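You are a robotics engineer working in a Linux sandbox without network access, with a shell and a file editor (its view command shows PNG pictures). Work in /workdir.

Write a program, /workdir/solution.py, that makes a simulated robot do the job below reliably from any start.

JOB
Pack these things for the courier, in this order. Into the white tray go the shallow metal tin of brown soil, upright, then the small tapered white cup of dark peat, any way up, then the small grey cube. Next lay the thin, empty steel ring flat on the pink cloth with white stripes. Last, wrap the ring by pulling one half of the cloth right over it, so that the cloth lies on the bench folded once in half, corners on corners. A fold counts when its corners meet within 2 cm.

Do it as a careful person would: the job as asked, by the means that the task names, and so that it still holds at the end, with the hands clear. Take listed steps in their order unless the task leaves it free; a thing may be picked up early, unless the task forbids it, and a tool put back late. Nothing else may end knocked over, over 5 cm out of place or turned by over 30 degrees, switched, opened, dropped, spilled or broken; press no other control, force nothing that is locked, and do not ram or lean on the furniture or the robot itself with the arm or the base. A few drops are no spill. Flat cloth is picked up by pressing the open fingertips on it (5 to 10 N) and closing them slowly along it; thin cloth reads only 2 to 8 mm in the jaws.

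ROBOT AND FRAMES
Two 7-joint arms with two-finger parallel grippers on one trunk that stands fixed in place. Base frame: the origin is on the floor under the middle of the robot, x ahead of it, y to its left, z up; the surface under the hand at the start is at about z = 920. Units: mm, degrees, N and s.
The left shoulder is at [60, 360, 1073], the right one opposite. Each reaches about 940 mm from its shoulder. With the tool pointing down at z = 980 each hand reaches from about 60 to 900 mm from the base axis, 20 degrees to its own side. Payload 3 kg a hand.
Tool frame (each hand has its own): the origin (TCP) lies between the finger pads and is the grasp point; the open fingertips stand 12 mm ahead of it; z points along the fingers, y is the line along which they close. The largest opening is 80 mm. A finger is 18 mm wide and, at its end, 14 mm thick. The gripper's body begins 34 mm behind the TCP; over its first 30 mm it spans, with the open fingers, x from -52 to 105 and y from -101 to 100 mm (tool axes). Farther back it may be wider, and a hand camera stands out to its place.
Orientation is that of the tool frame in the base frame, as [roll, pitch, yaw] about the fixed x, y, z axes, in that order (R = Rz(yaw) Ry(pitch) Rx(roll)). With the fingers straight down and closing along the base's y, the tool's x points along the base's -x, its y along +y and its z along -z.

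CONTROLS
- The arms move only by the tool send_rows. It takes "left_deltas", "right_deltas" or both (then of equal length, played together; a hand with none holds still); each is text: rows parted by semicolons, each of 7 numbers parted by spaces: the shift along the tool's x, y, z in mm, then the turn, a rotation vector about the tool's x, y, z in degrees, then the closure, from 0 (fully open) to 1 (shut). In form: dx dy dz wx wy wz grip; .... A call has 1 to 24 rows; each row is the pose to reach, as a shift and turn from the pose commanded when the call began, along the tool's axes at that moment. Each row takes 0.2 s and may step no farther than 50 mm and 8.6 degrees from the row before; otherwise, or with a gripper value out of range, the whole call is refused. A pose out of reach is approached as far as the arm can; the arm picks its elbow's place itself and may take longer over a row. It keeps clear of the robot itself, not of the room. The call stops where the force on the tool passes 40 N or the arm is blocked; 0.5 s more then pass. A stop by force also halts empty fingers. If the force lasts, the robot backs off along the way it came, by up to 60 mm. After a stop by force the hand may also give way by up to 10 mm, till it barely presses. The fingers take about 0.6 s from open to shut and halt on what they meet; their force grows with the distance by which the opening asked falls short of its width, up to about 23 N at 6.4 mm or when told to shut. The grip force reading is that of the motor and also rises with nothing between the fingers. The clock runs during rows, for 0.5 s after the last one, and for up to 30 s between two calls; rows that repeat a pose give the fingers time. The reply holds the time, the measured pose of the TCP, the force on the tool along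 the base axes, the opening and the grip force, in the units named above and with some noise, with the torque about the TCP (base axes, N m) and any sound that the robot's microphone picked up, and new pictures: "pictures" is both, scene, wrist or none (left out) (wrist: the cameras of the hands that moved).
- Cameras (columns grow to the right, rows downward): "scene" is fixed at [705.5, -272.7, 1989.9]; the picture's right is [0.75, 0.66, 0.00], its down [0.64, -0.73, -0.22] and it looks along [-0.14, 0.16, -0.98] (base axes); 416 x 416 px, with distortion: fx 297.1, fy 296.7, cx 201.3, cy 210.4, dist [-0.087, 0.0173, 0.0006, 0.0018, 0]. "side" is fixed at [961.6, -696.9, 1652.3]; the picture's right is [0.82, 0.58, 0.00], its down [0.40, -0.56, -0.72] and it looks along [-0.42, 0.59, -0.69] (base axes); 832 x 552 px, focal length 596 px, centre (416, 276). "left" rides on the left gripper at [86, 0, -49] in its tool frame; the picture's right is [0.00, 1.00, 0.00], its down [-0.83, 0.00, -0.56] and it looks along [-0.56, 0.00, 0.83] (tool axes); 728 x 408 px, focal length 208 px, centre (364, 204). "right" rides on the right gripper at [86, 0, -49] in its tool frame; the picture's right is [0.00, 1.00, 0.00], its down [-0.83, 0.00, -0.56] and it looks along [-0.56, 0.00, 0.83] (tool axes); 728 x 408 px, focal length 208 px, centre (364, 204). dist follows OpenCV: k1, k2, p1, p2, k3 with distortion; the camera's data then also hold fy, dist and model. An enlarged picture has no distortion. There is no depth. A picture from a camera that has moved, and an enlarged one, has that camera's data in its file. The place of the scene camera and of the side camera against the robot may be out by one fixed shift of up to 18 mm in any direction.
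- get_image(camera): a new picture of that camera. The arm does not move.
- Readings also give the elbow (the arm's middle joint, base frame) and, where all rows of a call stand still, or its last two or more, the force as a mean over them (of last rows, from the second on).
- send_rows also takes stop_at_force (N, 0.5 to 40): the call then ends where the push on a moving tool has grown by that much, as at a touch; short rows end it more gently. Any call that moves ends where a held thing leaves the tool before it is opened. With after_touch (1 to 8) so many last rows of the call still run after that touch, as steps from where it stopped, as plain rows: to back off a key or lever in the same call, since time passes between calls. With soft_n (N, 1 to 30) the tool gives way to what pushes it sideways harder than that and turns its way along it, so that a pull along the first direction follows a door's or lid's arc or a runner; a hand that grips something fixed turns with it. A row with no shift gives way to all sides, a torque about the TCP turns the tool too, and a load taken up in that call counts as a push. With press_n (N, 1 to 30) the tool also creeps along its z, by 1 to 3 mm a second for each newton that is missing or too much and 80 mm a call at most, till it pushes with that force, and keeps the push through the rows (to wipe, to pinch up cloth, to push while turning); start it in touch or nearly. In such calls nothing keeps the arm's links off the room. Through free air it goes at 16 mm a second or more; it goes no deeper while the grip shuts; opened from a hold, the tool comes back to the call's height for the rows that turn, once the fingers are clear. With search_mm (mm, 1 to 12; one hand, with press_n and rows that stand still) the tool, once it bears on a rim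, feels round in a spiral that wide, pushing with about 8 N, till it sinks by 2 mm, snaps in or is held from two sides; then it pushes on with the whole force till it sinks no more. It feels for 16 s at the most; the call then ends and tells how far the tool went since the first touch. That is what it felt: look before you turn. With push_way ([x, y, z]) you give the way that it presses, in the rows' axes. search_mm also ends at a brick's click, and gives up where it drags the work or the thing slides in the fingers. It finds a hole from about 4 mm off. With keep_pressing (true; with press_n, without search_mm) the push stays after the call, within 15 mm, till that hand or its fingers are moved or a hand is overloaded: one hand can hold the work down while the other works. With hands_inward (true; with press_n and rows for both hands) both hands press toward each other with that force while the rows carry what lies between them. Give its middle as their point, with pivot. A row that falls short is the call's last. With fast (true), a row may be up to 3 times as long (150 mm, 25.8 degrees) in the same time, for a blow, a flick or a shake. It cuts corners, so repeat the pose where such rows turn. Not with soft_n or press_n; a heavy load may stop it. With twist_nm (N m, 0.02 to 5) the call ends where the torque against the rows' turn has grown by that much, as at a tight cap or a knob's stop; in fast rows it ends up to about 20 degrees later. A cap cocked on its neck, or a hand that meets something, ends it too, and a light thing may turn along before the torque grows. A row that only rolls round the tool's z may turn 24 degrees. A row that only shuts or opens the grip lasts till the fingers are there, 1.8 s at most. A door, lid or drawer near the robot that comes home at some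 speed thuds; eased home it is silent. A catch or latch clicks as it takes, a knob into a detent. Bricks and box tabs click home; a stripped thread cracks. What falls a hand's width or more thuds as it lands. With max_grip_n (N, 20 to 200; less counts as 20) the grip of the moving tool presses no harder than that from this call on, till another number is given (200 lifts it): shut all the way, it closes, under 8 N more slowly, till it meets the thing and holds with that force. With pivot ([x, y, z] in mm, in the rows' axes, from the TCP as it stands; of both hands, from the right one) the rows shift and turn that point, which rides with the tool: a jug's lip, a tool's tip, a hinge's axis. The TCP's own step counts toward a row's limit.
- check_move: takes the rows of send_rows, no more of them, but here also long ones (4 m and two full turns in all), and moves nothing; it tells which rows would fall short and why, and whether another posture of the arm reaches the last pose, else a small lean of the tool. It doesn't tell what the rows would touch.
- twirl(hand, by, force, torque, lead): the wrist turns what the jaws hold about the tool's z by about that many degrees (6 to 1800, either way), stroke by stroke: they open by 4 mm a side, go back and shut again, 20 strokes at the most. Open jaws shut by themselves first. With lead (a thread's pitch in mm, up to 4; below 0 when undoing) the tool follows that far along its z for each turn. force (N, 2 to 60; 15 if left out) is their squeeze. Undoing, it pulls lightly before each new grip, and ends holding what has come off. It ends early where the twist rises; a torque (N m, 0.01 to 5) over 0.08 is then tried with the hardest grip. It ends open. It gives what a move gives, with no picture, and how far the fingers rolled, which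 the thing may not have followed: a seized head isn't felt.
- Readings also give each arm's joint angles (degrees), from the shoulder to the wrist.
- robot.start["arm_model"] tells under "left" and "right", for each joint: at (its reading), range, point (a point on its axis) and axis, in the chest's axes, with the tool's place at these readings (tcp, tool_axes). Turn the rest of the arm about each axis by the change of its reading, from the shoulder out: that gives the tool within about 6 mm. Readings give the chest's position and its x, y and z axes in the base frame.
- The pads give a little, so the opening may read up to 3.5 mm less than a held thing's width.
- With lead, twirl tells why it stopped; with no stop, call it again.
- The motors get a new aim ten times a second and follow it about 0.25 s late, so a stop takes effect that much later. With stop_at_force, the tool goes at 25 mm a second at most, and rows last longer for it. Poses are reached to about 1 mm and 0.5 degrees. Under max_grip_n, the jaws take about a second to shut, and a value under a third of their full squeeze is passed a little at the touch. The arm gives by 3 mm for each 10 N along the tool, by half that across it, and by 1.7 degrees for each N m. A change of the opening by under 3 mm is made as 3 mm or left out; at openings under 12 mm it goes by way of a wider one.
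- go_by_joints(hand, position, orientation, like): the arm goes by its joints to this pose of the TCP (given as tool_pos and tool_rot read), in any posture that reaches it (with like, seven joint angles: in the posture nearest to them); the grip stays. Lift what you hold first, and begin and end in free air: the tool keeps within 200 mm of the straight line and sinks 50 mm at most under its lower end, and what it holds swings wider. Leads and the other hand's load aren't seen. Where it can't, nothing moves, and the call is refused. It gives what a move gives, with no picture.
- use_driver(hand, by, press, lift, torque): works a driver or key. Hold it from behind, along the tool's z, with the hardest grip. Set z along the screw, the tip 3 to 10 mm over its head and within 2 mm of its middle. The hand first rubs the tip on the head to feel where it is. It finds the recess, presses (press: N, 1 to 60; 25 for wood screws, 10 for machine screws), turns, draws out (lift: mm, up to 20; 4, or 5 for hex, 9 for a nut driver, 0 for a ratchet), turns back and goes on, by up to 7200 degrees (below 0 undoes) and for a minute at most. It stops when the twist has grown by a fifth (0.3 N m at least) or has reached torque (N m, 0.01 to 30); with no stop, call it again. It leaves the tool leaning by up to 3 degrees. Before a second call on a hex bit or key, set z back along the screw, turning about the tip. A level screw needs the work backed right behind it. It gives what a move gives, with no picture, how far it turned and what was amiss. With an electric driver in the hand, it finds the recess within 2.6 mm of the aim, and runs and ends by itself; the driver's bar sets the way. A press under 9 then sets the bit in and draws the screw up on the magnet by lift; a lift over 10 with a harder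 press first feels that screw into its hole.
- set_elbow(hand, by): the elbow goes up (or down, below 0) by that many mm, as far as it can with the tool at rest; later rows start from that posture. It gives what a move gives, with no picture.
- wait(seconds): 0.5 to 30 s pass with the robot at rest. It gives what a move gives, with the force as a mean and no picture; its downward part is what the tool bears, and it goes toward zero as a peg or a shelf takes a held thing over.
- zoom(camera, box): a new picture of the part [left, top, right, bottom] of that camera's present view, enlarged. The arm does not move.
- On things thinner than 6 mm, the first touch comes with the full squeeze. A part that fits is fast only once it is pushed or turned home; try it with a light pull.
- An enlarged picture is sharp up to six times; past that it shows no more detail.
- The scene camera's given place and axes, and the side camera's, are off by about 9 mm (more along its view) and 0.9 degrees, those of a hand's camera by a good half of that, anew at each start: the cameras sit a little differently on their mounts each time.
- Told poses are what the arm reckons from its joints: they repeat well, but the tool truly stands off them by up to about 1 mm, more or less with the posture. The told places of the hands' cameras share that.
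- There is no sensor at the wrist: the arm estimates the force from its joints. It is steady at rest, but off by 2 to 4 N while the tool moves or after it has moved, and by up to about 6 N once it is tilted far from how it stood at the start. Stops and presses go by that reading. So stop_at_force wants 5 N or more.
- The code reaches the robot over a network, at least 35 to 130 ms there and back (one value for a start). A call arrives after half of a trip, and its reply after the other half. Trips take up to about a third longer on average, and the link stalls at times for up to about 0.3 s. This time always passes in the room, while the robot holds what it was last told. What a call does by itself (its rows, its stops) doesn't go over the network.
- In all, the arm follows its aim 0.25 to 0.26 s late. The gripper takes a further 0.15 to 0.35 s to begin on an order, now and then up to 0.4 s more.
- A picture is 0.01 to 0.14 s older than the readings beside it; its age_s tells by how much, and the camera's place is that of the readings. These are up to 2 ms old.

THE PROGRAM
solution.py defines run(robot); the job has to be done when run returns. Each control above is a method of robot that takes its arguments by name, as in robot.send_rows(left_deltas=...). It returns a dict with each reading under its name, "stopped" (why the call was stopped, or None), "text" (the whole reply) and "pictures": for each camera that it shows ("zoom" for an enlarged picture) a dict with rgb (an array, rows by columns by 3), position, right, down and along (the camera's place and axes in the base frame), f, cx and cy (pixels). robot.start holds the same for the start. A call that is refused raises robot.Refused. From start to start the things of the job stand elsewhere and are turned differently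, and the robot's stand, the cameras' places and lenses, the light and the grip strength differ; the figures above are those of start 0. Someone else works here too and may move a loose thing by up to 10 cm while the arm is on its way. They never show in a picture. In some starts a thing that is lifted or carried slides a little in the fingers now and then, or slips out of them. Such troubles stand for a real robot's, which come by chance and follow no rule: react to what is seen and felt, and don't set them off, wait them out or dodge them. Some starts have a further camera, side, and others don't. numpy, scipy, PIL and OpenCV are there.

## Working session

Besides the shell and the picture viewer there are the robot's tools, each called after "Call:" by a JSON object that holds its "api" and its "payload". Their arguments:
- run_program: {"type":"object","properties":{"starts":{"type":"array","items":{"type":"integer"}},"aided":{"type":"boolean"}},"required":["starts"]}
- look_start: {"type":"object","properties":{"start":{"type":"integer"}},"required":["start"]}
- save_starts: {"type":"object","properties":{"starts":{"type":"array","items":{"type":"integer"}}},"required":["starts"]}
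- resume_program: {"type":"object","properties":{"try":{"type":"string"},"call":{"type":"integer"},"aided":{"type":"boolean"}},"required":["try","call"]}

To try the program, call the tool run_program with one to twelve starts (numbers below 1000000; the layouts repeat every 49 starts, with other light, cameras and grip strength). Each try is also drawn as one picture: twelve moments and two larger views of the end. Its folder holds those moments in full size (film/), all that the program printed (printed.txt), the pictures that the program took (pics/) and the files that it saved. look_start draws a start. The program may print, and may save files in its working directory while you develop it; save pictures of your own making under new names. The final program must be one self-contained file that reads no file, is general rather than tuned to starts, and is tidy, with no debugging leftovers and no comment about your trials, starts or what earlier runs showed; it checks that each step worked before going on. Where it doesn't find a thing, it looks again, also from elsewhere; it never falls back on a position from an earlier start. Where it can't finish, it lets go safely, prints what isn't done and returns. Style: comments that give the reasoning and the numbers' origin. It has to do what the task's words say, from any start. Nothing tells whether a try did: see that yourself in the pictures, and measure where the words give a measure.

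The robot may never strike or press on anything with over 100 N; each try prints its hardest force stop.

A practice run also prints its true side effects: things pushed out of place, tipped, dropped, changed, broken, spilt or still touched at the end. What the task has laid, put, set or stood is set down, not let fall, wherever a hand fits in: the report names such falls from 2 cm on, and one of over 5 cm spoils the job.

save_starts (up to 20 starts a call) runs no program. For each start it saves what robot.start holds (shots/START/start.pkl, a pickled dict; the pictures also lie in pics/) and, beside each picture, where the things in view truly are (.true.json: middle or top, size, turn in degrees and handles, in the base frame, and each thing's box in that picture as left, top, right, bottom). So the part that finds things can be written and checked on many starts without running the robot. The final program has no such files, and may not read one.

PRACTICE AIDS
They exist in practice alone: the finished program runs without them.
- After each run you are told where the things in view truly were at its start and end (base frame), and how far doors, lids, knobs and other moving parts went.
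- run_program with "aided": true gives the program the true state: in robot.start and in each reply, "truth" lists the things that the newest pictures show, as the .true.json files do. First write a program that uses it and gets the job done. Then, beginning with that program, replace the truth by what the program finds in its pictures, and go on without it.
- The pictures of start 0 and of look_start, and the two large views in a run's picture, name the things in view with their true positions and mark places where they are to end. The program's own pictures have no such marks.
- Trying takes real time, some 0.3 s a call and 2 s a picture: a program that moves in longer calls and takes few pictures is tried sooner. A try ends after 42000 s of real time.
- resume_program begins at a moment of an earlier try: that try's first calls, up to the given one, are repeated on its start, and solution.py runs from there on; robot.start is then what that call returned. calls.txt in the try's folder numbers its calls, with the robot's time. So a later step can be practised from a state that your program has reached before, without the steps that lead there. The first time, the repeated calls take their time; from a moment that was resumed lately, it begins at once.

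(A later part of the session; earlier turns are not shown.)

```bash
cd /workdir/dev; cat c_arm.py d_plan.py
```

```text
# ---------------------------------------------------------------- the arms

def wrist(hand, poses):
    """Where the forearm ends. From the arm's model: 207 mm behind the TCP, 88 mm off its axis."""
    along = axes(poses)[..., 2]
    flange = poses[..., :3] - 207 * along
    back = SHOULDER[hand] - flange
    back -= (back * along).sum(-1, keepdims=True) * along
    return flange + 88 * back / norm(back)[..., None]


def forearm(hand, poses):
    """Points under the forearm, which is 110 mm thick and bows sideways. At worst it lies level."""
    joint = wrist(hand, poses)
    frame = spin(bearing(SHOULDER[hand] - joint))
    level = joint[:, None, :2] + grid(range(0, 161, 40), range(-80, 81, 40)) @ np.swapaxes(frame, -1, -2)
    return np.dstack([level, np.broadcast_to(joint[:, 2:] - 60, level.shape[:2])])


def twist(hand, poses):
    """About what the last joint reads; it runs from -209 to 119."""
    return SIDE[hand] * (poses[..., 3] - bearing(poses[..., :2] - SHOULDER[hand][:2]))


def unwound(hand, poses, near=-45):
    """The poses with their yaw counted so that the last joint reads as near as can be to this."""
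    poses = np.array(poses, float)
    poses[..., 3] -= SIDE[hand] * 360 * np.round((twist(hand, poses) - near) / 360)
    return poses


def strain(hand, poses):
    """A cost that is 0 for easy poses, about 10 at the arm's limits and steep beyond them."""
    span = norm(wrist(hand, poses) - SHOULDER[hand])  # 719 when stretched, 170 when folded up
    excess = np.stack([(span - 680) / 32, (260 - span) / 80, (abs(twist(hand, poses) + 45) - 125) / 27])
    return 10 * (np.maximum(excess, 0) ** 3).sum(0) + 100 * (excess > 1.1).any(0)


def drawn_in(hand, pose):
    """The pose, drawn toward the shoulder till the arm has 70 mm of reach to spare."""
    pose = unwound(hand, pose)
    while norm(wrist(hand, pose) - SHOULDER[hand]) > 650:
        pose[:2] -= 10 * unit(pose[:2] - SHOULDER[hand][:2])
    return pose


def steps(path, pace):
    """Poses along the path's straight legs, no farther apart than pace (mm, degrees, mm of opening)."""
    poses = []
    for a, b in zip(path, path[1:]):
        count = max(norm(b[:3] - a[:3]) / pace[0], norm(b[3:5] - a[3:5]) / pace[1], abs(b[5] - a[5]) / pace[2])
        if count > 0.05:
            poses.extend(np.linspace(a, b, int(np.ceil(count)) + 1)[1:])
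    return np.array(poses or path[-1:])


# Steps for a row of 0.2 s. The robot allows 50 mm and 8.6 degrees.
BRISK, STEADY, GENTLE = (45, 8, 80), (28, 6, 80), (10, 3, 80)


def paced(path, pace):
    """Poses along a path, one to a row. The arm lags by a row, so it rests a row at each bend."""
    return np.vstack([[*steps([a, b], pace), b] for a, b in zip(path, path[1:]) if abs(a - b).max() > 2] or path[-1:])


class Rig:
    """The robot, moved by poses in the base frame."""

    def __init__(self, robot):
        self.robot = robot
        self.pose = {hand: np.r_[np.zeros(5), 80.0] for hand in HANDS}
        self.frame = {}
        self.load = {hand: None for hand in HANDS}  # points of what a hand holds, in its frame
        self.note(robot.start)
        pictures = robot.start["pictures"]
        # The job sheet tells how far off the cameras' given places and axes may be.
        self.cameras = {hand: Camera(pictures[hand]["rgb"], 4, 0.5) for hand in HANDS}
        self.cameras["scene"] = Camera(pictures["scene"]["rgb"], 20, 1)
        self.scene = pictures["scene"]

    def note(self, reply):
        self.reading = reply
        for hand in HANDS:
            frame = Rotation.from_euler("xyz", reply[hand + "_tool_rot"], degrees=True).as_matrix()
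            yaw, tilt = bearing(frame[:2, 1]) - 90, bearing(np.array([-frame[2, 2], frame[2, 0]]))
            pose = np.r_[reply[hand + "_tool_pos"], yaw, tilt, self.pose[hand][5]]
            self.pose[hand] = unwound(hand, pose, reply[hand + "_joint angles"][6])
            self.frame[hand] = frame

    def width(self, hand):
        return self.reading[hand + "_grip_width"]

    def rows(self, hand, poses):
        """The poses as rows for the robot, which count from the tool as it stands."""
        frame = self.frame[hand]
        turns = Rotation.from_matrix(frame.T @ axes(poses)).as_rotvec(degrees=True)
        for before, turn in zip(turns, turns[1:]):
            if norm(turn - before) > 270:  # past half a turn, go on the same way round
                turn -= 360 * unit(turn)
        table = np.c_[(poses[:, :3] - self.pose[hand][:3]) @ frame, turns, 1 - poses[:, 5].clip(0, 80) / 80]
        return "; ".join(" ".join(f"{value:.3f}" for value in row) for row in table)

    def can_follow(self, *stages):
        """Ask the robot whether it can make these moves, each a path for one hand or both, in turn."""
        poses = {hand: [pose] for hand, pose in self.pose.items()}
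        for paths in stages:
            for hand, path in paths.items():
                poses[hand].extend(paced([poses[hand][-1], *path], BRISK))
            count = max(map(len, poses.values()))
            for rows in poses.values():
                rows.extend(rows[-1:] * (count - len(rows)))
        # The check takes 24 rows, of any length: the bends, and the rest spread evenly.
        moving = np.diff(list(poses.values()), axis=1).any(2)
        bends = 1 + np.flatnonzero((moving[:, :-1] & ~moving[:, 1:]).any(0))[:20]
        some = np.union1d(bends, np.linspace(count - 1, 1, 24 - len(bends)).round()).astype(int)
        reply = self.robot.check_move(**{hand + "_deltas": self.rows(hand, np.array(rows)[some])
                                         for hand, rows in poses.items()})
        return "fall short" not in reply["text"]

    def play(self, poses, **options):
        """Send each hand its poses, one to a row. Returns why they were cut short, or None."""
        count = max(map(len, poses.values()))
        calls = int(np.ceil(count / 24))
        for numbers in np.array_split(np.arange(count), calls):
            part = {hand: rows[np.minimum(numbers, len(rows) - 1)] for hand, rows in poses.items()}
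            reply = self.robot.send_rows(**{hand + "_deltas": self.rows(hand, rows) for hand, rows in part.items()},
                                         **options)
            for hand, rows in part.items():
                self.pose[hand][5] = rows[-1, 5]
            self.note(reply)
            if reply["stopped"] or "out of reach" in reply["text"]:
                return reply["stopped"] or "out of reach"
        return None

    def tried(self, paths, pace=BRISK):
        """Take each hand along its path. Returns whether they got there."""
        return not self.play({hand: paced([self.pose[hand], *path], pace) for hand, path in paths.items()})

    def move(self, paths, pace=BRISK):
        if not self.tried(paths, pace):
            raise Trouble(f"a move was cut short ({self.reading['stopped'] or 'out of reach'})")

    def lower(self, hand, pose):
        """Go over the pose and slowly down to it, or to a touch. Returns by how much it fell short."""
        start = self.pose[hand]
        # 7 N is just over what the force reading is off by while the arm moves.
        self.play({hand: steps([start, at_height(pose, start[2] - 5), pose], (5, 3, 80))}, stop_at_force=7)
        return self.pose[hand][2] - pose[2]

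    def jaws(self, hand, opening, **options):
        """Open or shut the jaws; such a row lasts till they are there. Returns their width."""
        self.play({hand: opened(self.pose[hand], opening)[None]}, **options)
        return self.width(hand)

    def parts(self):
        """The convex parts of both arms, for leaving them out of pictures."""
        parts = []
        ball = grid(*[(-55, 55)] * 3)  # the links are about 110 mm thick
        for hand, pose in self.pose.items():
            held = [] if self.load[hand] is None else [self.load[hand]]
            parts += [carried(part, pose) for part in fingers(self.width(hand)) + BODY + held]
            # The last joint tells which way the wrist lies. The forearm bows round it on the inner side.
            flange, last = pose[:3] - 207 * axes(pose)[:, 2], self.reading[hand + "_joint angles"][6]
            back, outward = heading(np.array([last, last + 90])) * (1, SIDE[hand]) @ axes(pose).T[:2]
            elbow, joint = np.array(self.reading[hand + "_elbow"]), flange + 88 * back
            bow = joint - 75 * outward
            for link in ([SHOULDER[hand], elbow], [elbow, joint, bow, (elbow + 2 * bow) / 3], [joint, flange]):
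                parts.append(np.vstack([point + ball for point in link]))
        return parts

    def view(self, hand, picture=None):
        picture = picture or self.robot.get_image(camera=hand)["pictures"][hand]
        return View(self.cameras[hand], picture, self.parts())

    def scene_view(self, middle, half):
        """The scene camera's view of a square of the bench; enlarged, it has no distortion."""
        scene = self.scene
        corners = np.c_[middle + grid((-half, half), (-half, half)), np.full(4, BENCH)] - scene["position"]
        q = corners @ np.array([scene["right"], scene["down"], scene["along"]]).T
        pixels = (scene["f"] * q[:, :2] / q[:, 2:] + [scene["cx"], scene["cy"]]).clip(0, scene["rgb"].shape[1::-1])
        box = [int(value) for value in (*pixels.min(0), *pixels.max(0))]
        return View(self.cameras["scene"], self.robot.zoom(camera="scene", box=box)["pictures"]["zoom"], self.parts())


# ---------------------------------------------------------------- planning

HOPELESS = 80  # a cost that means a collision of some millimetres, or a pose out of reach
HOVER = 45  # from this far over a thing the hand's camera sees all of its top
CARRY = 45  # a load's foot goes this far over the bench: 15 mm over the tray's rim
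TILTS = (0, 10, 20, 30, 40, -10, -15, -20, -30)  # leaning clears the rail and lengthens the reach


def crowding(points, obstacles, margin=5.0):
    """A cost for each set of points: 30 for a touch, and a third of that for each margin more."""
    return sum(30 * np.exp(-obstacle.gap(points).min(-1) / margin) for obstacle in obstacles)


def arm_crowding(hand, poses, obstacles, margin=5.0, load=None):
    """The crowding of the hand and the forearm at each pose, the bench's share included."""
    points = hand_points(poses[:, 5].max())
    body = carried(np.vstack(BODY), poses)
    bench = 30 * np.exp((BENCH - body[..., 2].min(-1)) / margin)
    points = carried(points if load is None else np.vstack([points, load]), poses)
    standing = [obstacle for obstacle in obstacles if not isinstance(obstacle, Column)]
    return bench + crowding(points, obstacles, margin) + crowding(forearm(hand, poses), standing, margin)


def cheapest(poses, costs, rest):
    """The best pose, with its cost. The dear rest of the cost is reckoned only where it can matter."""
    order, best = np.argsort(costs), (np.inf, None)
    for start in range(0, len(order), 100):
        batch = order[start:start + 100]
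        if costs[batch[0]] > min(best[0], HOPELESS):
            break
        totals = costs[batch] + rest(poses[batch])
        if totals.min() < min(best[0], HOPELESS):
            best = totals.min(), poses[batch[totals.argmin()]]
    return best


def best_grip(hand, thing, tilt, obstacles):
    """The best pose with this tilt for taking hold of a thing, with its cost."""
    kind = thing.kind
    # Beside the rail a thing may be taken off its middle, and one with sides also a little askew:
    # the jaws then turn it square. A lying cup is taken across its axis, so that it can't roll off.
    if kind.period:
        sides = range(0, 360, 180 if kind.taper else 90)
        side, skew, offset = grid(sides, range(-20, 21, 5), range(-20, 21, 5)).T
        yaw, slant = thing.yaw + side + skew, np.radians(abs(skew))
        width = 2 * (kind.half[0] / np.cos(slant) + (abs(offset) + 9) * np.tan(slant))
        costs = 0.25 * (abs(skew) + abs(offset)) + 5 * (abs(offset) > 15) + HOPELESS * (width > 70)
    else:
        yaw, offset = grid(range(0, 360, 10), (-6, 0, 6)).T
        width, costs = np.full(len(yaw), 2 * kind.half[0]), abs(offset)
    lean = np.radians(abs(tilt))
    height = max(kind.grip, 12 * np.cos(lean) + 9.5 * np.sin(lean) + 4)  # the tips stay 4 mm up
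    poses = np.c_[thing.xy + offset[:, None] * heading(yaw), np.tile([thing.foot + height, 0, tilt], (len(yaw), 1)),
                  np.minimum(width + 16, 80)]
    poses[:, 3] = yaw
    poses = unwound(hand, poses)
    # With the camera's side down, the camera sees the thing at a poor angle.
    costs = costs + strain(hand, poses) + max(0.06 * tilt, -0.2 * tilt) + 0.004 * abs(twist(hand, poses))

    def rest(batch):
        return arm_crowding(hand, batch, obstacles) + crowding(carried(np.vstack(BODY), batch), [thing], 2.5)

    return cheapest(poses, costs, rest)


def holding(thing, grip, pose):
    """The thing as it stands when the hand that took it at the grip is at this pose."""
    turn = pose[3] - grip[3]
    return replace(thing, xy=pose[:2] + spin(turn) @ (thing.xy - grip[:2]), yaw=thing.yaw + turn,
                   foot=thing.foot + pose[2] - grip[2])


def load_points(thing, grip):
    return (thing.points() - grip[:3]) @ axes(grip)


def best_set_down(hand, thing, grip, places, obstacles, reserved):
    """The best pose, with its cost, for setting a held thing down on one of the places.

    The tilt stays that of the grip, so the thing stays upright. The reserved things aren't
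    there yet: the fingers may use their room, the thing may not.
    """
    number, turn = grid(range(len(places)), range(0, 360, 15)).T
    offset = norm(thing.xy - grip[:2]) * heading(bearing(thing.xy - grip[:2]) + turn)
    poses = np.tile(opened(grip, 2 * thing.kind.half[0] + 10), (len(turn), 1))
    poses[:, :2] = places[number.astype(int), :2] - offset
    poses[:, 2] += places[0, 2] - thing.foot
    poses[:, 3] += turn
    poses = unwound(hand, poses)
    load = load_points(thing, grip)
    tips = np.vstack(fingers(poses[0, 5]))[::2]
    costs = (strain(hand, poses) + 0.006 * abs(poses[:, 3] - grip[3])
             + crowding(carried(load, poses), [*obstacles, *reserved], 4)
             + 0.5 * crowding(carried(tips, poses), obstacles, 4))
    return cheapest(poses, costs, lambda batch: arm_crowding(hand, batch, obstacles, 4))


def best_transfer(thing, places, obstacles, reserved, barred):
    """The hand, the grip and the pose for setting down that serve best together."""
    grips = [(*best_grip(hand, thing, tilt, obstacles), hand) for hand in HANDS for tilt in TILTS
             if (hand, tilt) not in barred]
    best = (np.inf, None)
    for cost, grip, hand in sorted(grips, key=lambda option: option[0]):
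        cost += 0.02 * max(0, -SIDE[hand] * thing.xy[1])  # each hand rather keeps to its side
        if cost < best[0] - 1:
            more, end = best_set_down(hand, thing, grip, places, obstacles, reserved)
            best = min(best, (cost + more, hand, grip, end), key=lambda option: option[0])
    if best[1] is None:
        raise Trouble(f"no hand has the room and the reach for the {thing.kind.name}")
    return best[1:]


def best_righting(tin, place, obstacles):
    """The hand, the grip and the pose for standing a lying tin up at a place.

    The jaws take it across, leaning toward its open face, and swing it by 65 degrees about their
    own line. That is as far as the hand clears the bench; past 25, it tips onto its base anyway.
    """
    options = []
    for hand, (side, tilt, swung) in itertools.product(HANDS, ((270, -15, 50), (90, 40, -25))):
        grip = np.r_[tin.xy, tin.foot + tin.kind.grip, tin.yaw + side, tilt, 80]
        poses = unwound(hand, [grip, *(np.r_[place, BENCH + 27, yaw, swung, 80] for yaw in range(0, 360, 15))])
        costs = strain(hand, poses) + arm_crowding(hand, poses, obstacles) + 0.006 * abs(poses[:, 3] - poses[0, 3])
        options.append((costs[0] + costs[1:].min(), hand, poses[0], poses[1 + costs[1:].argmin()]))
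    cost, *best = min(options, key=lambda option: option[0])
    log("righting", [option[0] for option in options], best)
    if cost > HOPELESS:
        raise Trouble("the tin lies on its side where no hand can stand it up")
    return best


def route(hand, start, goal, obstacles, least=0, load=None, ground=None):
    """A path from pose to pose, as low and short as leaves room: up, across by one bend, and down.

    It rises by least or more. A load rather stays over the ground, a hull known to be bench.
    """
    way = goal - start
    aside = heading(bearing(way) + 90)
    rises = [rise for rise in (0, 15, 35, 60, 100, 150) if rise >= least]
    options = []
    for rise, along, swerve, turn in grid(rises, (0.2, 0.5, 0.8), range(-150, 151, 50), (0, 0.5, 1)):
        z = min(start[2], goal[2]) + rise
        bend = np.r_[start[:2] + along * way[:2] + swerve * aside, max(z, start[2] + along * way[2]),
                     start[3:5] + turn * way[3:5], goal[5]]
        path = [at_height(start, max(start[2], z)), bend, at_height(goal, max(goal[2], z)), goal]
        legs = np.diff([start, *path], axis=0)
        cost = 0.15 * np.maximum(norm(legs[:, :3]) / STEADY[0], norm(legs[:, 3:5]) / STEADY[1]).sum() + 0.02 * rise
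        if load is not None:  # what slips falls far from a height, and farther past the bench's edge
            cost += 0.3 * rise + max(0, (ground.equations @ np.r_[bend[:2], 1]).max())
        options.append((cost, path))
    ends = np.array([start, goal])  # what is tight there can't be helped
    tight, strained = arm_crowding(hand, ends, obstacles, 7, load).max(), strain(hand, ends).max()
    best = (np.inf, None)
    for cost, path in sorted(options, key=lambda option: option[0]):
        if cost > best[0] - 1:
            break
        poses = steps(path[:3], (20, 12, 80))
        crowd = arm_crowding(hand, poses, obstacles, 7, load)
        cost += max(crowd.max() - tight, 0) + 0.1 * crowd.sum() + 3 * max(strain(hand, poses).max() - strained, 0)
        best = min(best, (cost, path), key=lambda option: option[0])
    return best[1]


def best_hook(ring, obstacles):
    """The hand and the two poses for hooking a fingertip into a far ring and drawing it nearer."""
    options = []
    for hand in HANDS:
        way = ring.xy - SHOULDER[hand][:2]
        # By the arm's model, a tilt of 50 gives the longest reach that keeps the hand off the bench:
        # 930 mm. The tips' lower edge, 15 mm under the TCP, then dips 8 mm in behind the near wall.
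        reach = min(norm(way) - 18, 928)
        poses = unwound(hand, [np.r_[SHOULDER[hand][:2] + (reach - drawn) * unit(way), BENCH + RING.height + 7,
                                     bearing(way) + 180, 50, 0] for drawn in (0, 30, 60)])
        # The forearm lies low then, and must not pass over the tray's load.
        cost = arm_crowding(hand, poses, obstacles).max() + 2 * (norm(way) - 18 - reach)
        options.append((cost, hand, poses[0], poses[-1]))
    cost, *best = min(options, key=lambda option: option[0])
    if cost > HOPELESS / 2:
        raise Trouble("the ring lies out of reach")
    return best


# Seats in the tray's frame. They leave each thing about 10 mm all round, and its fingers too.
SEATS = {TIN: (0, -36), CUP: (-45, 28), CUBE: (45, 28)}


def seats(tray, away, packed):
    """The things at their seats, mirrored to suit what is packed and keep the tall cube from a place."""
    def mirrored(signs):
        return {kind: Thing(kind, tray.xy + spin(tray.yaw) @ (seat * signs), tray.yaw, TRAY_FLOOR)
                for kind, seat in SEATS.items()}

    def cost(things):
        return 5 * sum(norm(things[thing.kind].xy - thing.xy) for thing in packed) - norm(things[CUBE].xy - away)

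    return min(map(mirrored, grid((-1, 1), (-1, 1))), key=cost)


def tray_places(tray, kind):
    """Places on the tray's floor where the thing fits."""
    room = np.subtract(TRAY.half, TRAY_WALL + kind.half[0] + 5)
    places = tray.xy + grid(*(np.linspace(-half, half, int(half / 4) + 1) for half in room)) @ spin(tray.yaw).T
    return np.c_[places, np.full(len(places), TRAY_FLOOR)]


class Fold:
    """One way of folding: for each hand, the corner that it takes and the one that this goes onto."""
    # The jaws close across the edge. The outer fingertip has to stand 0 to 7 mm on the cloth: with
    # less the cloth pleats, with more the tab that the pinch turns over won't open again.
    OPENING, EDGE_INSET = 28, 17
    SIDE_INSET = 30  # nearer to the side, the corner curls over
    # The fingertips, 12 mm below the TCP, pinch on the cloth, and let go high enough for the tab to
    # drop out. The cloth that hangs from them then lays the pinched spot 18 mm ahead of the TCP.
    PINCH_Z, RELEASE_Z, LEAD = CLOTH_TOP + 12, CLOTH_TOP + 25, 18
    # The jaws then open to 40 mm and go on by this much, so that the rear finger strokes the tab flat.
    STROKE, STROKE_OPENING = 47, 40
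    ARC = 105  # the free half is 135 mm long; a lower arc leaves it slack, so the other half lies still

    def __init__(self, source, target):
        self.source, self.target = dict(zip(HANDS, source)), dict(zip(HANDS, target))
        self.middle = np.mean([source, target], (0, 1))
        self.inset = dict.fromkeys(HANDS, self.EDGE_INSET)  # of the pinch, from the corner
        # Cloth is never quite square, and doesn't shear: a half can only be mirrored in a crease.
        # The corners miss least if that is halfway between square to the sides and along the edges.
        along = unit(np.sum(target - source, 0))
        edge = unit(source[0] + target[0] - source[1] - target[1])
        self.way = unit(2 * along - (along @ edge) * edge)
        self.left = unit(edge - (edge @ self.way) * self.way)

    def mirrored(self, place):
        return place - 2 * ((place - self.middle) @ self.way) * self.way

    def pose(self, hand, corner, along, z, tilt, opening):
        """A pose by a corner, with the jaws closing along the fold's way and the camera outward."""
        outward = SIDE[hand] * self.left
        xy = corner + along * self.way - self.SIDE_INSET * outward
        return unwound(hand, np.r_[xy, z, bearing(-outward), tilt, opening])

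    def ends(self, hand, obstacles):
        """The cost, and the poses of the pinch and the release at the tilts that suit them best."""
        def best(corner, along, z, dislike, stroke):
            poses, strokes = (
                np.array([self.pose(hand, corner, *place, tilt, opening) for tilt in range(-20, 21, 5)])
                for *place, opening in ((along, z, self.OPENING), (along + stroke, self.PINCH_Z, self.STROKE_OPENING)))
            costs = dislike * abs(poses[:, 4]) + np.max(
                [strain(hand, part) + arm_crowding(hand, part, obstacles) for part in (poses, strokes)], 0)
            return costs.min(), poses[costs.argmin()]

        source, inset = self.source[hand], self.inset[hand]
        cost, pinch = best(source, inset, self.PINCH_Z, 0.4, 0)
        more, release = best(self.mirrored(source), -inset - self.LEAD, self.RELEASE_Z, 0.2, self.STROKE)
        return cost + more, pinch, release

    def arc(self, pinch, release, first, last):
        """Poses along the arc from one angle to another, with the jaws shut."""
        angles = np.radians(np.linspace(first, last, int(abs(last - first) / 10) + 1))[:, None]
        poses = pinch + (release - pinch) * (1 - np.cos(angles)) / 2
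        poses[:, 2] += self.ARC * np.sin(angles[:, 0])
        poses[:, 5] = 0
        return poses

    def ring_place(self):
        """On the half that stays, with its side 10 mm from the crease.

        There the cloth rises for the bend anyway. Nearer to the edge, the ring pulls the corners in.
        """
        return self.middle + (RING.half[0] + 10) * self.way


def folds(corners):
    """The ways of folding for which the hands stand side by side, each on its own side."""
    for i in range(4):
        a, b, c, d = np.roll(corners, i, 0)
        source, target = np.array([[a, b], [d, c]] if a[1] > b[1] else [[b, a], [c, d]])
        if abs(bearing(source[0] - source[1]) - 90) < 60:
            yield Fold(source, target)
```

```bash
cd /workdir/dev; sed -n 1,280p e_job.py
```

```text
# ---------------------------------------------------------------- the job

FOUND, SURE = 0.47, 0.55  # things in plain view score 0.5 to 0.85 where they are, and up to 0.4 elsewhere
GRIP_REACH = 905  # from the shoulder, at a tilt of 40
PARK = {hand: np.array([330, 480 * SIDE[hand], 1220, -45 * SIDE[hand], 10, 80.0]) for hand in HANDS}
# Two stands for the first look, counted from the cloth's middle. They turn the cameras every
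# way, which is what tells a mount's errors from the cloth's place.
STANDS = [{"left": (0, 180, 1260, -90, 25, 80), "right": (10, -300, 1260, 20, 15, 80)},
          {"left": (-120, 490, 1270, -10, 12, 80), "right": (0, -80, 1260, 90, 25, 80)}]


class Job:
    def __init__(self, robot):
        self.rig = Rig(robot)
        self.fixed = [Column(hand) for hand in HANDS]
        self.things = {}
        self.cloth = None
        self.ground = None  # the hull of what stands on the bench
        self.way = None  # the way in which the cloth's free half will go

    # ---- looking

    def obstacles(self, without=None):
        return self.fixed + [thing for kind, thing in self.things.items() if kind != without]

    def ways(self, goals):
        """The moves, one after another, that take the hands to these poses without their meeting."""
        rig = self.rig
        for least in (0, 150):
            paths = {hand: route(hand, rig.pose[hand], goal, self.obstacles(), least) for hand, goal in goals.items()}
            singly = [{hand: path} for hand, path in paths.items()]
            for stages in [[paths]] + [singly, singly[::-1]] * (len(paths) - 1):
                if rig.can_follow(*stages):
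                    return stages
        raise Trouble("the arms find no way there")

    def go(self, goals):
        """Take empty hands to their poses. A hand that is given none gets out of the way."""
        rig = self.rig
        goals = {hand: unwound(hand, goals.get(hand, PARK[hand])) for hand in sorted(HANDS, key=goals.__contains__)}
        for _ in range(3):
            left = {hand: goal for hand, goal in goals.items() if abs(goal - rig.pose[hand]).max() > 5}
            if not left or all(rig.tried(stage) for stage in self.ways(left)):
                return
        raise Trouble("the arms are held up on their way")

    def carry_route(self, hand, kind, load, start, end, before=()):
        """The lowest way that the arm can follow with a load, from one pose to just over another."""
        above = opened(at_height(end, end[2] + CARRY - (kind is not RING) * (TRAY_FLOOR - BENCH)), 0)
        for least in (0, 60, 100, 150):
            path = route(hand, start, above, self.obstacles(kind), least, load, self.ground)
            if self.rig.can_follow({hand: [*before, start, *path, end]}):
                return path
        raise Trouble(f"the arm finds no way for the {kind.name}")

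    def look(self, middle, *hands):
        return [self.rig.view(hand) for hand in hands] + [self.rig.scene_view(middle, 230)]

    def note(self, thing):
        """Keep a thing's place. What lies in the tray goes along with it."""
        tray = self.things.get(TRAY)
        inside = tray and {kind: other for kind, other in {**self.things, thing.kind: thing}.items()
                           if kind is not TRAY and tray.beside(other.xy) < 0}
        if inside and thing.kind is TRAY:
            turn = wrap(thing.yaw - tray.yaw, TRAY.period)
            for kind, other in inside.items():
                self.things[kind] = replace(other, xy=thing.xy + spin(turn) @ (other.xy - tray.xy), yaw=other.yaw + turn)
        self.things[thing.kind] = replace(thing, foot=TRAY_FLOOR if thing.kind in (inside or ()) else BENCH)

    def update(self, views, middle, held=None):
        """Note where the things near this place are now. Returns the kinds that were seen."""
        seen = []
        for kind in sorted(self.things, key=lambda kind: kind is not TRAY):
            old = self.things[kind]
            if kind != held and old.beside(middle) < 200:
                others = [thing for thing in self.things.values() if thing.kind != held]
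                new = spot(old.kind, views, old.xy, 125, others, old.foot)
                log("  update", kind.name, new.xy, new.yaw, new.score, new.xy - old.xy)
                if new.score > FOUND:
                    self.note(new)
                    seen.append(kind)
                # What is mostly hidden matches poorly, but still about the best where it was.
                elif spot(old.kind, views, old.xy, 4, [], old.foot).score > max(0.18, 0.85 * new.score):
                    log("    still there")
                    seen.append(kind)
        return seen

    def look_round(self):
        """Look at the cloth from all sides till the cameras agree on it. Returns the views and its middle."""
        rig = self.rig
        views = [rig.view(hand, rig.reading["pictures"][hand]) for hand in HANDS]
        views.append(rig.scene_view(AREA_MIDDLE, 450))
        for _ in range(3):
            for stand in STANDS:
                corners = pink_corners(views, AREA_MIDDLE, AREA_HALF, 3)
                middle = AREA_MIDDLE if corners is None else corners.mean(0)
                rig.tried({hand: [drawn_in(hand, np.r_[middle, 0, 0, 0, 0] + pose)] for hand, pose in stand.items()})
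                views += [rig.view(hand) for hand in HANDS] + [rig.scene_view(AREA_MIDDLE, 450)]
            if calibrate(views, middle):
                return views, middle
            views = views[-3:]  # the cloth may have been moved between two looks
        raise Trouble("the cameras do not agree on the cloth")

    def survey(self):
        """Calibrate the cameras, and find the cloth, the things and what is in the way."""
        rig = self.rig
        views, middle = self.look_round()
        self.cloth = Cloth(views, middle)
        log("corners", self.cloth.corners.ravel())
        rail = find_rail([view for view in views if view.camera is not rig.cameras["scene"]])
        log(rail)
        for kind in (TRAY, TIN, CUBE, RING, CUP):  # the cup, as the easiest to mistake, comes last
            thing = spot(kind, views, AREA_MIDDLE, AREA_HALF, self.things.values())
            log("  found", thing.kind.name, thing.xy, thing.yaw, thing.score)
            if thing.score > FOUND:
                self.things[kind] = thing
        known = [thing.beside for thing in self.things.values()] + ([rail.gap] if rail else [])
        known.append(lambda cells: norm(cells[..., :2] - middle) - 200)
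        self.fixed += ([rail] if rail else []) + find_clutter(views, known)
        standing = [*self.things.values(), *([rail] if rail else [])]
        self.ground = ConvexHull([*self.cloth.corners, *(thing.xy for thing in standing)])

    def search(self, kind):
        """Look for a thing from higher up: round its last place, then all over the bench."""
        places = [self.things[kind].xy] if kind in self.things else []
        views, doubtful = [], []
        for number, place in enumerate([*places, *places, *grid((450, 750), (300, 0, -300))]):
            hand = HANDS[int(place[1] < 0)]
            # Each new look is from another side. With a tilt of 25 the camera looks nearly
            # straight down, from 60 mm beside the TCP.
            way = place - SHOULDER[hand][:2]
            stand = SHOULDER[hand][:2] + way * np.clip(norm(way), 330, 600) / norm(way)
            with suppress(Trouble):
                self.go({hand: np.r_[stand, 1150, bearing(way) - SIDE[hand] * 45 * (number % 3), 25, 80]})
            views += self.look(place, hand)
            self.update(views[-2:], place, kind)
            for shape in (CUP, LYING_CUP) if kind == CUP else (kind,):  # a cup that falls may topple
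                thing = spot(shape, views, place, 190, self.things.values())
                log("  search", kind.name, shape.taper, thing.xy, thing.score)
                # Seen from one side only, a glare can pass for a thing.
                if thing.score > (FOUND if number else SURE):
                    return self.note(thing)
                doubtful += [thing] if number else []
        if kind == TIN and places and (tin := lying_tin(views, places[0], self.things.values())):
            return self.note(tin)
        # A lying cup shows little of its white outline on the cloth, and less still in the tray.
        thing = max(doubtful, key=lambda thing: thing.score)
        if thing.score > 0.75 * FOUND:
            return self.note(thing)
        if kind == CUP and places and TRAY in self.things and self.things[TRAY].beside(places[0]) < CUP.half[0]:
            thing = spot(LYING_CUP, views[:4], self.things[TRAY].xy, 55, self.things.values(), TRAY_FLOOR)
            log("  in tray", thing.xy, thing.score)
            if thing.score > 0.5 * FOUND:
                print("The cup fell at the tray, is nowhere else, and shows faintly in it.")
                return self.note(thing)
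        raise Trouble(f"the {kind.name} is not to be seen")

    def in_place(self, kind):
        thing = self.things[kind]
        if kind is RING:
            fold = self.fold()
            along, across = (thing.xy - fold.ring_place()) @ spin(bearing(fold.way))
            return -7 < along < 12 and abs(across) < 25  # off the crease, but not much farther than planned
        return thing.kind is not LYING_TIN and self.things[TRAY].beside(thing.points()).max() < 0

    # ---- moving things

    def places(self, kind):
        """Where the thing may be set down, and the seats that it has to leave free."""
        if kind is RING:
            return np.r_[self.fold().ring_place(), BENCH + 1][None], []
        tray = self.things[TRAY]
        packed = [self.things[other] for other in list(SEATS)[:list(SEATS).index(kind)]]
        later = list(SEATS)[len(packed) + 1:]
        chosen = seats(tray, self.cloth.middle, packed)
        return tray_places(tray, kind), [chosen[other] for other in later]

    def draw_ring_nearer(self):
        rig, ring = self.rig, self.things[RING]
        hand, hook, drawn = best_hook(ring, self.obstacles(RING))
        self.go({hand: at_height(hook, hook[2] + 30)})
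        rig.lower(hand, hook)
        rig.play({hand: steps([rig.pose[hand], at_height(drawn, rig.pose[hand][2])], GENTLE)}, stop_at_force=10)
        self.rise(hand, RING)
        if RING not in self.update(self.look(ring.xy, hand), ring.xy):
            self.search(RING)

    def stand_tin_up(self):
        """Stand it on the cloth, the one place that is sure to have room for a leaning hand."""
        hand, grip, end = best_righting(self.things[TIN], self.cloth.middle, self.obstacles(TIN))
        self.go({hand: at_height(grip, BENCH + LYING_TIN.height + HOVER)})
        with suppress(Trouble):  # the search tells whether it worked
            self.take(hand, LYING_TIN, grip)
        self.unload(hand, LYING_TIN, end)
        self.search(TIN)

    def approach(self, kind, failed):
        """Bring a hand over the thing and see that it is still there. Returns the hand and its grip.

        Grips that the arm can't make are added to the failed ones.
        """
        for _ in range(10):
            planned = self.things[kind]
            if kind is RING and min(norm(planned.xy - SHOULDER[hand][:2]) for hand in HANDS) > GRIP_REACH:
                self.draw_ring_nearer()
                continue
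            if planned.kind is LYING_TIN:
                self.stand_tin_up()
                continue
            places, reserved = self.places(kind)
            barred = [(hand, grip[4]) for hand, grip in failed if planned.beside(grip) < 0]
            hand, grip, end = best_transfer(planned, places, self.obstacles(kind), reserved, barred)
            log("approach", kind.name, hand, grip, end)
            try:
                self.go({hand: at_height(grip, planned.foot + kind.height + HOVER)})
                self.carry_route(hand, kind, load_points(planned, grip), at_height(grip, grip[2] + CARRY), end, [grip])
            except Trouble:
                failed.append((hand, grip))
                continue
            if kind not in self.update(self.look(planned.xy, hand), planned.xy):
                self.search(kind)
                continue
            thing = self.things[kind]
            shift = np.r_[thing.xy - planned.xy, 0, wrap(thing.yaw - planned.yaw, kind.period or 360), 0, 0]
            # The plan leaves room for small shifts. A lying cup's yaw is known only to 10 degrees.
            if norm(shift[:2]) < 8 and abs(shift[3]) < 8 + thing.kind.taper:
                return hand, grip + shift
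        raise Trouble(f"could not get over the {kind.name}")

    def take(self, hand, kind, grip):
        rig = self.rig
        if rig.lower(hand, grip) > 3:
            raise Trouble(f"the hand met something on its way down to the {kind.name}")
        width = rig.jaws(hand, 0, max_grip_n=20 if kind is RING else 200)  # the thin ring gives
        log("width", width)
        # The pads give by up to 3.5 mm, and the cup is gripped a little under its rim.
        if not -8 < width - 2 * kind.half[0] < 4:
            raise Trouble(f"the jaws read {width:.0f} mm, which is not the {kind.name}")
        rig.load[hand] = load_points(self.things[kind], grip)
        self.carry(hand, kind, [opened(at_height(grip, grip[2] + CARRY), 0)], GENTLE)

    def carry(self, hand, kind, path, pace):
        self.rig.move({hand: path}, pace)
        if self.rig.width(hand) < kind.half[0]:
            raise Trouble(f"the {kind.name} slipped out of the fingers")

    def carry_to(self, hand, kind, pose):
        rig = self.rig
        self.carry(hand, kind, self.carry_route(hand, kind, rig.load[hand], rig.pose[hand], pose), STEADY)

    def put(self, hand, kind, grip):
        """Carry the thing to its place, see that the place is still there, and set it down."""
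        rig, thing = self.rig, self.things[kind]
        stepped_back, felt = False, []
        for _ in range(6):
            places, reserved = self.places(kind)
            pose = best_set_down(hand, thing, grip, places, self.obstacles(kind), reserved + felt)[1]
            if pose is None:
                raise Trouble(f"there is no room to set the {kind.name} down")
            log("put", pose)
            self.carry_to(hand, kind, pose)
            views = self.look(pose[:2], hand)
            seen = self.update(views, pose[:2], kind)
            if kind is RING and not self.cloth_in_place(views):
                self.find_cloth(views)
            elif kind is not RING and TRAY not in seen and not stepped_back:
                self.carry_to(hand, kind, grip)  # the arm hides the tray: step back for a clear view
                stepped_back = TRAY in self.update(self.look(pose[:2], hand), pose[:2], kind)
                continue
            if norm(self.places(kind)[0].mean(0) - places.mean(0)) > 5:
                stepped_back = False
                continue
            above = rig.pose[hand].copy()
            short = rig.lower(hand, opened(at_height(pose, pose[2] - 1), 0))
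            log("short", short)
            if rig.width(hand) < kind.half[0]:
                raise Trouble(f"the {kind.name} slipped out of the fingers")
            if short < 18:  # it may have slid down in the fingers; the tray's rim is 26 mm high
                self.note(holding(thing, grip, pose))
                return self.release(hand, kind, pose[5])
```

```bash
cd /workdir/dev; sed -n 280,530p e_job.py; cat wrap.py build.py x_fault.py
```

```text
                return self.release(hand, kind, pose[5])
            felt.append(replace(holding(thing, grip, pose), kind=PEG))  # something unseen lies there
            self.carry(hand, kind, [above], GENTLE)
        raise Trouble(f"the place for the {kind.name} is not clear")

    def release(self, hand, kind, opening):
        rig = self.rig
        rig.jaws(hand, opening, max_grip_n=200)
        rig.load[hand] = None
        self.rise(hand, kind)

    def rise(self, hand, kind):
        pose = self.rig.pose[hand]
        self.rig.move({hand: [at_height(pose, max(pose[2], BENCH + kind.height + HOVER + 10))]}, (15, 3, 80))

    def unload(self, hand, kind, pose):
        """Set down at this pose what the hand still holds, if anything, and draw back."""
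        rig = self.rig
        if rig.load[hand] is not None and rig.width(hand) > kind.half[0]:
            with suppress(Trouble):
                self.carry(hand, kind, [at_height(rig.pose[hand], max(pose[2] + CARRY, rig.pose[hand][2]))], GENTLE)
                self.carry_to(hand, kind, pose)
                rig.lower(hand, opened(pose, 0))
            if rig.width(hand) > kind.half[0] and rig.pose[hand][2] > pose[2] + 18:
                raise Trouble(f"the {kind.name} can't be set down")
        if rig.load[hand] is not None:
            self.note(replace(self.things[kind], xy=rig.pose[hand][:2].copy()))
        if rig.width(hand) < kind.half[0]:  # empty jaws open only once they are clear of the thing
            self.rise(hand, kind)
        self.release(hand, kind, pose[5])

    def bring(self, kind):
        """One step of the packing: do it, look at the result, and do it again if need be."""
        for needed in (TRAY, kind):
            if needed not in self.things:
                self.search(needed)
        failed = []
        for _ in range(8):
            if self.in_place(kind):
                return
            hand, grip = self.approach(kind, failed)
            if self.in_place(kind):  # so the look from near by says
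                return
            kind = self.things[kind].kind  # as it stands or lies now
            try:
                self.take(hand, kind, grip)
                self.put(hand, kind, grip)
            except Trouble as trouble:
                print(f"Trying again: {trouble}.")
                if self.rig.load[hand] is None or self.rig.width(hand) > kind.half[0]:  # it did not just slip
                    failed.append((hand, grip))
                self.unload(hand, kind, grip)  # back where it came from
                self.search(kind)
                continue
            place = self.things[kind].xy
            seen = self.update(self.look(place, hand), place)
            if kind not in seen:
                self.search(kind)
            elif kind is not RING and TRAY not in seen:
                self.search(TRAY)
        if not self.in_place(kind):
            raise Trouble(f"the {kind.name} would not stay where it was put")

    def pack(self, kind):
        """Put a thing into the tray. Before and after, see to any that should be there and isn't."""
        for due in 2 * list(SEATS)[:list(SEATS).index(kind) + 1]:
            self.bring(due)

    def lay_ring(self):
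        self.choose_fold()
        self.bring(RING)

    # ---- the cloth

    def cloth_in_place(self, views):
        shift = self.cloth.shift(views, self.cloth.middle, 190)
        return shift is not None and norm(shift) < 6

    def find_cloth(self, views=()):
        """Measure the cloth anew, from both sides with the hands that are free."""
        free = [hand for hand in HANDS if self.rig.load[hand] is None]
        middle = self.cloth.middle
        for hand in free:
            x, _, *rest = STANDS[hand == "right"][hand]
            pose = np.r_[middle + (x, SIDE[hand] * (170 if len(free) == 2 else 300)), rest]
            self.rig.tried({hand: route(hand, self.rig.pose[hand], drawn_in(hand, pose), self.obstacles())})
        self.cloth = Cloth([*views, *self.look(middle, *free)], middle)
        log("cloth found", self.cloth.corners.ravel())

    def choose_fold(self):
        """Choose the easiest fold that the two arms can make without meeting."""
        options = []
        for fold in folds(self.cloth.corners):
            ends = {hand: fold.ends(hand, self.obstacles(RING)) for hand in HANDS}
            # Of two that are alike, rather the one toward the robot.
            options.append((sum(end[0] for end in ends.values()) + 0.1 * fold.way[0], fold, ends))
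        options.sort(key=lambda option: option[0])
        for cost, fold, ends in options + options[:1]:
            self.way = fold.way
            log("fold option", cost, fold.way)
            if self.rig.can_follow({hand: [at_height(PARK[hand], 1250)] for hand in HANDS},
                                   {hand: [at_height(ends[hand][1], BENCH + 90)] for hand in HANDS},
                                   {hand: fold.arc(*ends[hand][1:], 0, 180)[::6] for hand in HANDS}):
                return

    def fold(self):
        return max(folds(self.cloth.corners), key=lambda fold: fold.way @ self.way)

    def over_corners(self):
        """Bring both hands over their corners and measure these from near by. Returns the fold."""
        for _ in range(3):
            fold = self.fold()
            self.go({hand: at_height(fold.ends(hand, self.obstacles(RING))[1], BENCH + 90) for hand in HANDS})
            views = self.look(fold.middle, *HANDS)
            self.update(views, fold.middle)
            if not self.cloth_in_place(views):
                self.find_cloth()
            elif not self.in_place(RING):
                self.bring(RING)
            else:
                for hand in HANDS:
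                    edge = fold.pose(hand, fold.source[hand], 0, 0, 0, 0)[:2]
                    fold.inset[hand] -= self.cloth.bulge(views, edge, -fold.way)
                log("insets", fold.inset)
                return fold
        raise Trouble("the cloth and the ring do not lie still")

    def press(self, openings, force):
        """Press the fingertips of both hands on the cloth, for one row at each of these openings."""
        self.rig.play({hand: np.array([opened(self.rig.pose[hand], opening) for opening in openings])
                       for hand in HANDS}, press_n=force)

    def holds_cloth(self):
        log("widths", [self.rig.width(hand) for hand in HANDS])
        return all(self.rig.width(hand) > 0.9 for hand in HANDS)  # it reads 2 mm or more; empty jaws 0.3

    def swing(self, fold, ends, first, last):
        self.rig.play({hand: steps([self.rig.pose[hand], *fold.arc(*ends[hand], first, last)], STEADY)
                       for hand in HANDS})

    def smooth(self, fold):
        """Let go, stroke the tabs open with the rear fingers, and press their bends flat."""
        rig, wide = self.rig, fold.STROKE_OPENING
        start = {hand: rig.pose[hand].copy() for hand in HANDS}

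        def move(pace, *points):
            rig.move({hand: [np.r_[pose[:2] + along * fold.way, fold.PINCH_Z + up, pose[3:5], wide]
                             for along, up in points] for hand, pose in start.items()}, pace)

        # The rear fingertip goes from 20 mm behind the TCP onto the bend, 6 mm over the lower layer.
        move((10, 3, 12), (0, fold.RELEASE_Z - fold.PINCH_Z))
        move((14, 3, 30), (0, 6), (fold.STROKE, 6))
        self.press([wide] * 4, 7)
        move((20, 3, 30), (fold.STROKE, 66))

    def pull_over(self):
        """One try at the fold. Returns it with its corners as last seen, or None if a grip failed."""
        rig, fold = self.rig, self.over_corners()
        ends = {hand: fold.ends(hand, self.obstacles(RING))[1:] for hand in HANDS}
        log("fold", ends)
        rig.move({hand: [at_height(ends[hand][0], fold.PINCH_Z + 4)] for hand in HANDS}, STEADY)
        self.press([fold.OPENING] * 5, 7)
        self.press([*np.linspace(fold.OPENING, 0, 9)[1:], 0], 7)
        if self.holds_cloth():
            self.swing(fold, ends, 20, 90)
        if self.holds_cloth():
            # The pinch has dragged the cloth, by some 12 mm.
            views = self.look(fold.middle, *HANDS)
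            for hand in HANDS:
                shift = self.cloth.shift(views, fold.target[hand])
                shift = -12 * fold.way if shift is None else shift
                ends[hand][1][:2] += shift
                fold.target[hand] = fold.target[hand] + shift
            self.swing(fold, ends, 100, 180)
        if self.holds_cloth():
            self.smooth(fold)
            return fold
        # Lay the cloth open again with whichever hand still has it.
        pinch, release = ends["left"]
        gone = np.clip((rig.pose["left"] - pinch)[:2] @ fold.way / norm((release - pinch)[:2]), 0, 1)
        if gone > 0.02:
            self.swing(fold, ends, np.degrees(np.arccos(1 - 2 * gone)), 20)
            rig.move({hand: [opened(at_height(ends[hand][0], fold.RELEASE_Z), 0)] for hand in HANDS}, STEADY)
        rig.move({hand: [opened(rig.pose[hand], 30), opened(at_height(rig.pose[hand], BENCH + 80), 30)]
                  for hand in HANDS}, (20, 3, 12))
        return None

    def check_fold(self, fold):
        """Measure by how much the corners on each side miss each other, and see that the ring is hidden."""
        # The hands go back along their arc, which is known to be clear, to halfway down the sides.
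        rig = self.rig
        rig.tried({hand: [fold.pose(hand, fold.target[hand], -70, BENCH + 160, *rig.pose[hand][4:])] for hand in HANDS})
        views = self.look(fold.middle + 75 * fold.way, *HANDS)
        for hand in HANDS:
            outward, target = SIDE[hand] * fold.left, fold.target[hand]
            corner = cloth_corner(views, target, outward + fold.way)
            beyond = pink_reach(views, target - 150 * fold.way - 35 * outward, -fold.way, 40)
            if corner is None or beyond is None:
                raise Trouble(f"the fold is not to be seen on the {hand}")
            # The outline shows only a top corner that sticks out. One that falls short is given away by
            # the crease: of the side's length, what isn't in the lower layer or the bend (4 mm) is on top.
            out = np.maximum([(corner - target) @ fold.way, (corner - target) @ outward], 0)
            over = self.cloth.side - 4 - 2 * (150 + beyond)
            log("  over", over, "outline", corner - target)
            miss = max(norm(out), abs(over))
            if miss > 20:
                raise Trouble(f"the cloth's corners on the {hand} miss each other by {miss:.0f} mm")
        if spot(RING, views, self.things[RING].xy, 125, []).score > FOUND:
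            raise Trouble("the ring is not covered")

    def wrap_ring(self):
        for _ in range(4):
            if fold := self.pull_over():
                return self.check_fold(fold)
            print("Trying again: a hand lost the cloth.")
            self.find_cloth()
        raise Trouble("the fingers would not hold the cloth")

    def let_go(self):
        """Set down whatever is still held, open the jaws and raise the hands."""
        rig = self.rig
        for hand in HANDS:
            if rig.pose[hand][5] == 0:
                short = rig.lower(hand, at_height(rig.pose[hand], BENCH + 18))
                if short > 3 and not rig.reading["stopped"]:
                    print(f"The {hand} hand can't set down what it holds, and keeps hold of it.")
                    continue
                rig.jaws(hand, min(rig.width(hand) + 20, 80))
            if rig.pose[hand][2] < BENCH + 150:
                rig.play({hand: steps([rig.pose[hand], at_height(rig.pose[hand], BENCH + 170)], STEADY)})


def run(robot):
    job = Job(robot)
    todo = [("finding the things", job.survey),
            ("the tin into the tray", lambda: job.pack(TIN)),
            ("the cup into the tray", lambda: job.pack(CUP)),
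            ("the cube into the tray", lambda: job.pack(CUBE)),
            ("the ring onto the cloth", job.lay_ring),
            ("the fold over the ring", job.wrap_ring)]
    try:
        while todo:
            todo[0][1]()
            print(f"Done: {todo.pop(0)[0]}.")
    except (Trouble, robot.Refused) as trouble:
        print(f"Not done: {'; '.join(name for name, _ in todo)}. Reason: {trouble}.")
    job.let_go()
"""Dev wrapper: runs the concatenated parts, logs to log.txt and records the replies."""
import contextlib, pickle, time, traceback, numpy as np, gzip
def source():
    return ''.join(open('/workdir/dev/'+f).read() for f in('a_base.py','b_see.py','c_arm.py','d_plan.py','e_job.py'))
def fmt(x):
    if isinstance(x,(float,np.floating)): return '%.2f'%x
    return str(x)
def log(*a): print(*map(fmt,a),flush=True)
class Rec:
    def __init__(s,robot,replay=None):
        s.old=pickle.load(open(replay[0],'rb'))[:replay[1]+1] if replay else []
        s.robot=robot; s.start=s.old[0][2] if replay else robot.start; s.Refused=robot.Refused; s.calls=[('start',{},dict(s.start))]; s.truth={}; s.t(s.start)
    def t(s,r):
        for t in r.get('truth',[]):
            if 'centre' not in t: continue
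            o=s.truth.get(t['name']); c=np.array(t.get('own_corners',t['centre'])).ravel()
            if o is None or abs(o-c).max()>2.5:
                if o is not None or t['name'] in('wet soil tin','peat crucible','test mortar cube','specimen ring','sample tray','dish cloth'):
                    log('      TRUTH',t['name'],c,*(['yaw %s tilt %s'%(t.get('yaw'),t.get('tilt'))] if 'yaw' in t else []))
                s.truth[t['name']]=c
    def __getattr__(s,name):
        def call(**k):
            if len(s.calls)<len(s.old):
                assert s.old[len(s.calls)][0]==name,(len(s.calls),name,s.old[len(s.calls)][0]); r=s.old[len(s.calls)][2]
            else:
                if len(s.calls)==len(s.old): log('=== LIVE')
                r=getattr(s.robot,name)(**k)
            s.calls.append((name,k,dict(r))); n=len(s.calls)-1
            if name=='send_rows':
                extra=[l for l in r['text'].split('\n') if not l.startswith(('left_','right_','chest','clock')) and 'allow a turn' not in l]
                H=[h for h in('left','right') if h+'_deltas' in k]
                log('    #%d t%.1f'%(n,r['clock']),'rows',k[H[0]+'_deltas'].count(';')+1,*['%s %s F%s w%.1f g%.0f'%(h[0],np.array(r[h+'_tool_pos']),np.array(r[h+'_force']).round(0),r[h+'_grip_width'],r[h+'_grasp_force']) for h in H],(r['stopped'] or '')[:70],*[e for e in extra if e!=r['stopped']])
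            elif name=='check_move': log('    #%d check'%n,r['text'])
            s.t(r)
            return r
        return call
def go(robot,entry='run',replay=None):
    np.set_printoptions(precision=1,suppress=True,linewidth=220)
    with open('log.txt','w') as f, contextlib.redirect_stdout(f):
        src=open('/workdir/dev/frozen.txt').read(); G={'log':log,'__name__':'__main__','VARIANT':int(__import__('os').getcwd().split('start')[-1].split('/')[0])%2 if 'start' in __import__('os').getcwd() else 0}; log('VARIANT',G['VARIANT']); exec(compile(src,'sol','exec'),G); open('sol.txt','w').write(src)
        rec=Rec(robot,replay); t=time.time(); end='ok'
        try: (G[entry] if isinstance(entry,str) else lambda r:entry(r,G))(rec)
        except Exception as e: traceback.print_exc(file=f); end=repr(e)
        log('wall',time.time()-t,'cpu',time.process_time())
        pickle.dump(rec.calls,open('calls.pkl','wb'))
    print(end,*[l for l in open('log.txt') if l.startswith(('Trying','Not done','Done'))])
if __name__=='__main__': compile(source(),'x','exec'); open('/workdir/dev/frozen.txt','w').write(source()); print('frozen')
"""Concatenate the parts, drop the dev log lines, write /workdir/dev/final.py (copy it to solution.py by hand)."""
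import re, ast, wrap
src=wrap.source(); lines=src.split('\n'); drop=set()
class V(ast.NodeVisitor):
    def generic_visit(s,n):
        for f in('body','orelse'):
            b=getattr(n,f,None)
            if isinstance(b,list):
                logs=[x for x in b if isinstance(x,ast.Expr) and isinstance(x.value,ast.Call) and getattr(x.value.func,'id','')=='log']
                for x in logs: drop.update(range(x.lineno-1,x.end_lineno))
                if logs and len(logs)==len(b): drop.update(range(n.lineno-1,n.end_lineno))
        super().generic_visit(n)
V().visit(ast.parse(src))
out='\n'.join(l for i,l in enumerate(lines) if i not in drop)
out=re.sub(r'\n{4,}','\n\n\n',out); out=re.sub(r'(?<=[^\n])\n\n(?=(class|def) )','\n\n\n',out)
compile(out,'x','exec'); open('final.py','w').write(out); print(len(out.split('\n')),'lines, longest',max(map(len,out.split('\n'))))
"""Whole job with one injected fault (faults.json: start -> fault), to try the recovery paths."""
import os, json, numpy as np
def entry(robot,G):
    globals().update({k:v for k,v in G.items() if not k.startswith('__')})
    s=os.getcwd().split('start')[-1]; fault=json.load(open('/workdir/dev/faults.json')).get(s,['none']); log('FAULT',fault); state={'on':True}
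    put,swing,press=Job.put,Job.swing,Job.press
    def bad_put(job,hand,kind,grip):
        rig=job.rig
        if state['on'] and kind.name==fault[1]:
            state['on']=False
            tray=job.things[TRAY]; P,N=tray.outline(); P=P+tray.xy; q=abs((P-tray.xy)@spin(tray.yaw))
            ok=np.all([t.beside(P)>60 for k,t in job.things.items() if k not in(TRAY,kind)],0)&(job.fixed[2].gap(np.c_[P,np.full(len(P),925)])>70)&(q.min(1)<45)
            i=np.where(ok,norm(P-grip[:2]),1e9).argmin()
            pose=opened(np.r_[P[i]+fault[2]*heading(N[i])+grip[:2]-job.things[kind].xy,grip[2]+CARRY,grip[3:]],0)
            rig.move({hand:route(hand,rig.pose[hand],pose,job.obstacles(kind),0,rig.load[hand],job.ground)},STEADY)
            rig.jaws(hand,80); robot.wait(seconds=0.5); job.rise(hand,kind); rig.jaws(hand,0)
            raise Trouble('injected drop')
        put(job,hand,kind,grip)
    def bad_swing(job,fold,ends,first,last):
        if state['on'] and first<=fault[2]<=last:
            state['on']=False
            if fault[2]>first: swing(job,fold,ends,first,fault[2])
            job.rig.play({h:opened(job.rig.pose[h],20)[None] for h in fault[1]}); job.rig.play({h:opened(job.rig.pose[h],0)[None] for h in fault[1]})
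            first=fault[2]
        swing(job,fold,ends,first,last)
    if fault[0]=='drop':
        Job.put=bad_put; pack=Job.pack; Job.lay_ring=Job.wrap_ring=lambda j:None
        order=['tin','cup','cube']; Job.pack=lambda j,k: pack(j,k) if order.index(k.name)<=order.index(fault[1]) else None
    if fault[0]=='cloth':
        Job.swing=bad_swing; Job.pack=lambda *a:None
    run(robot)
```

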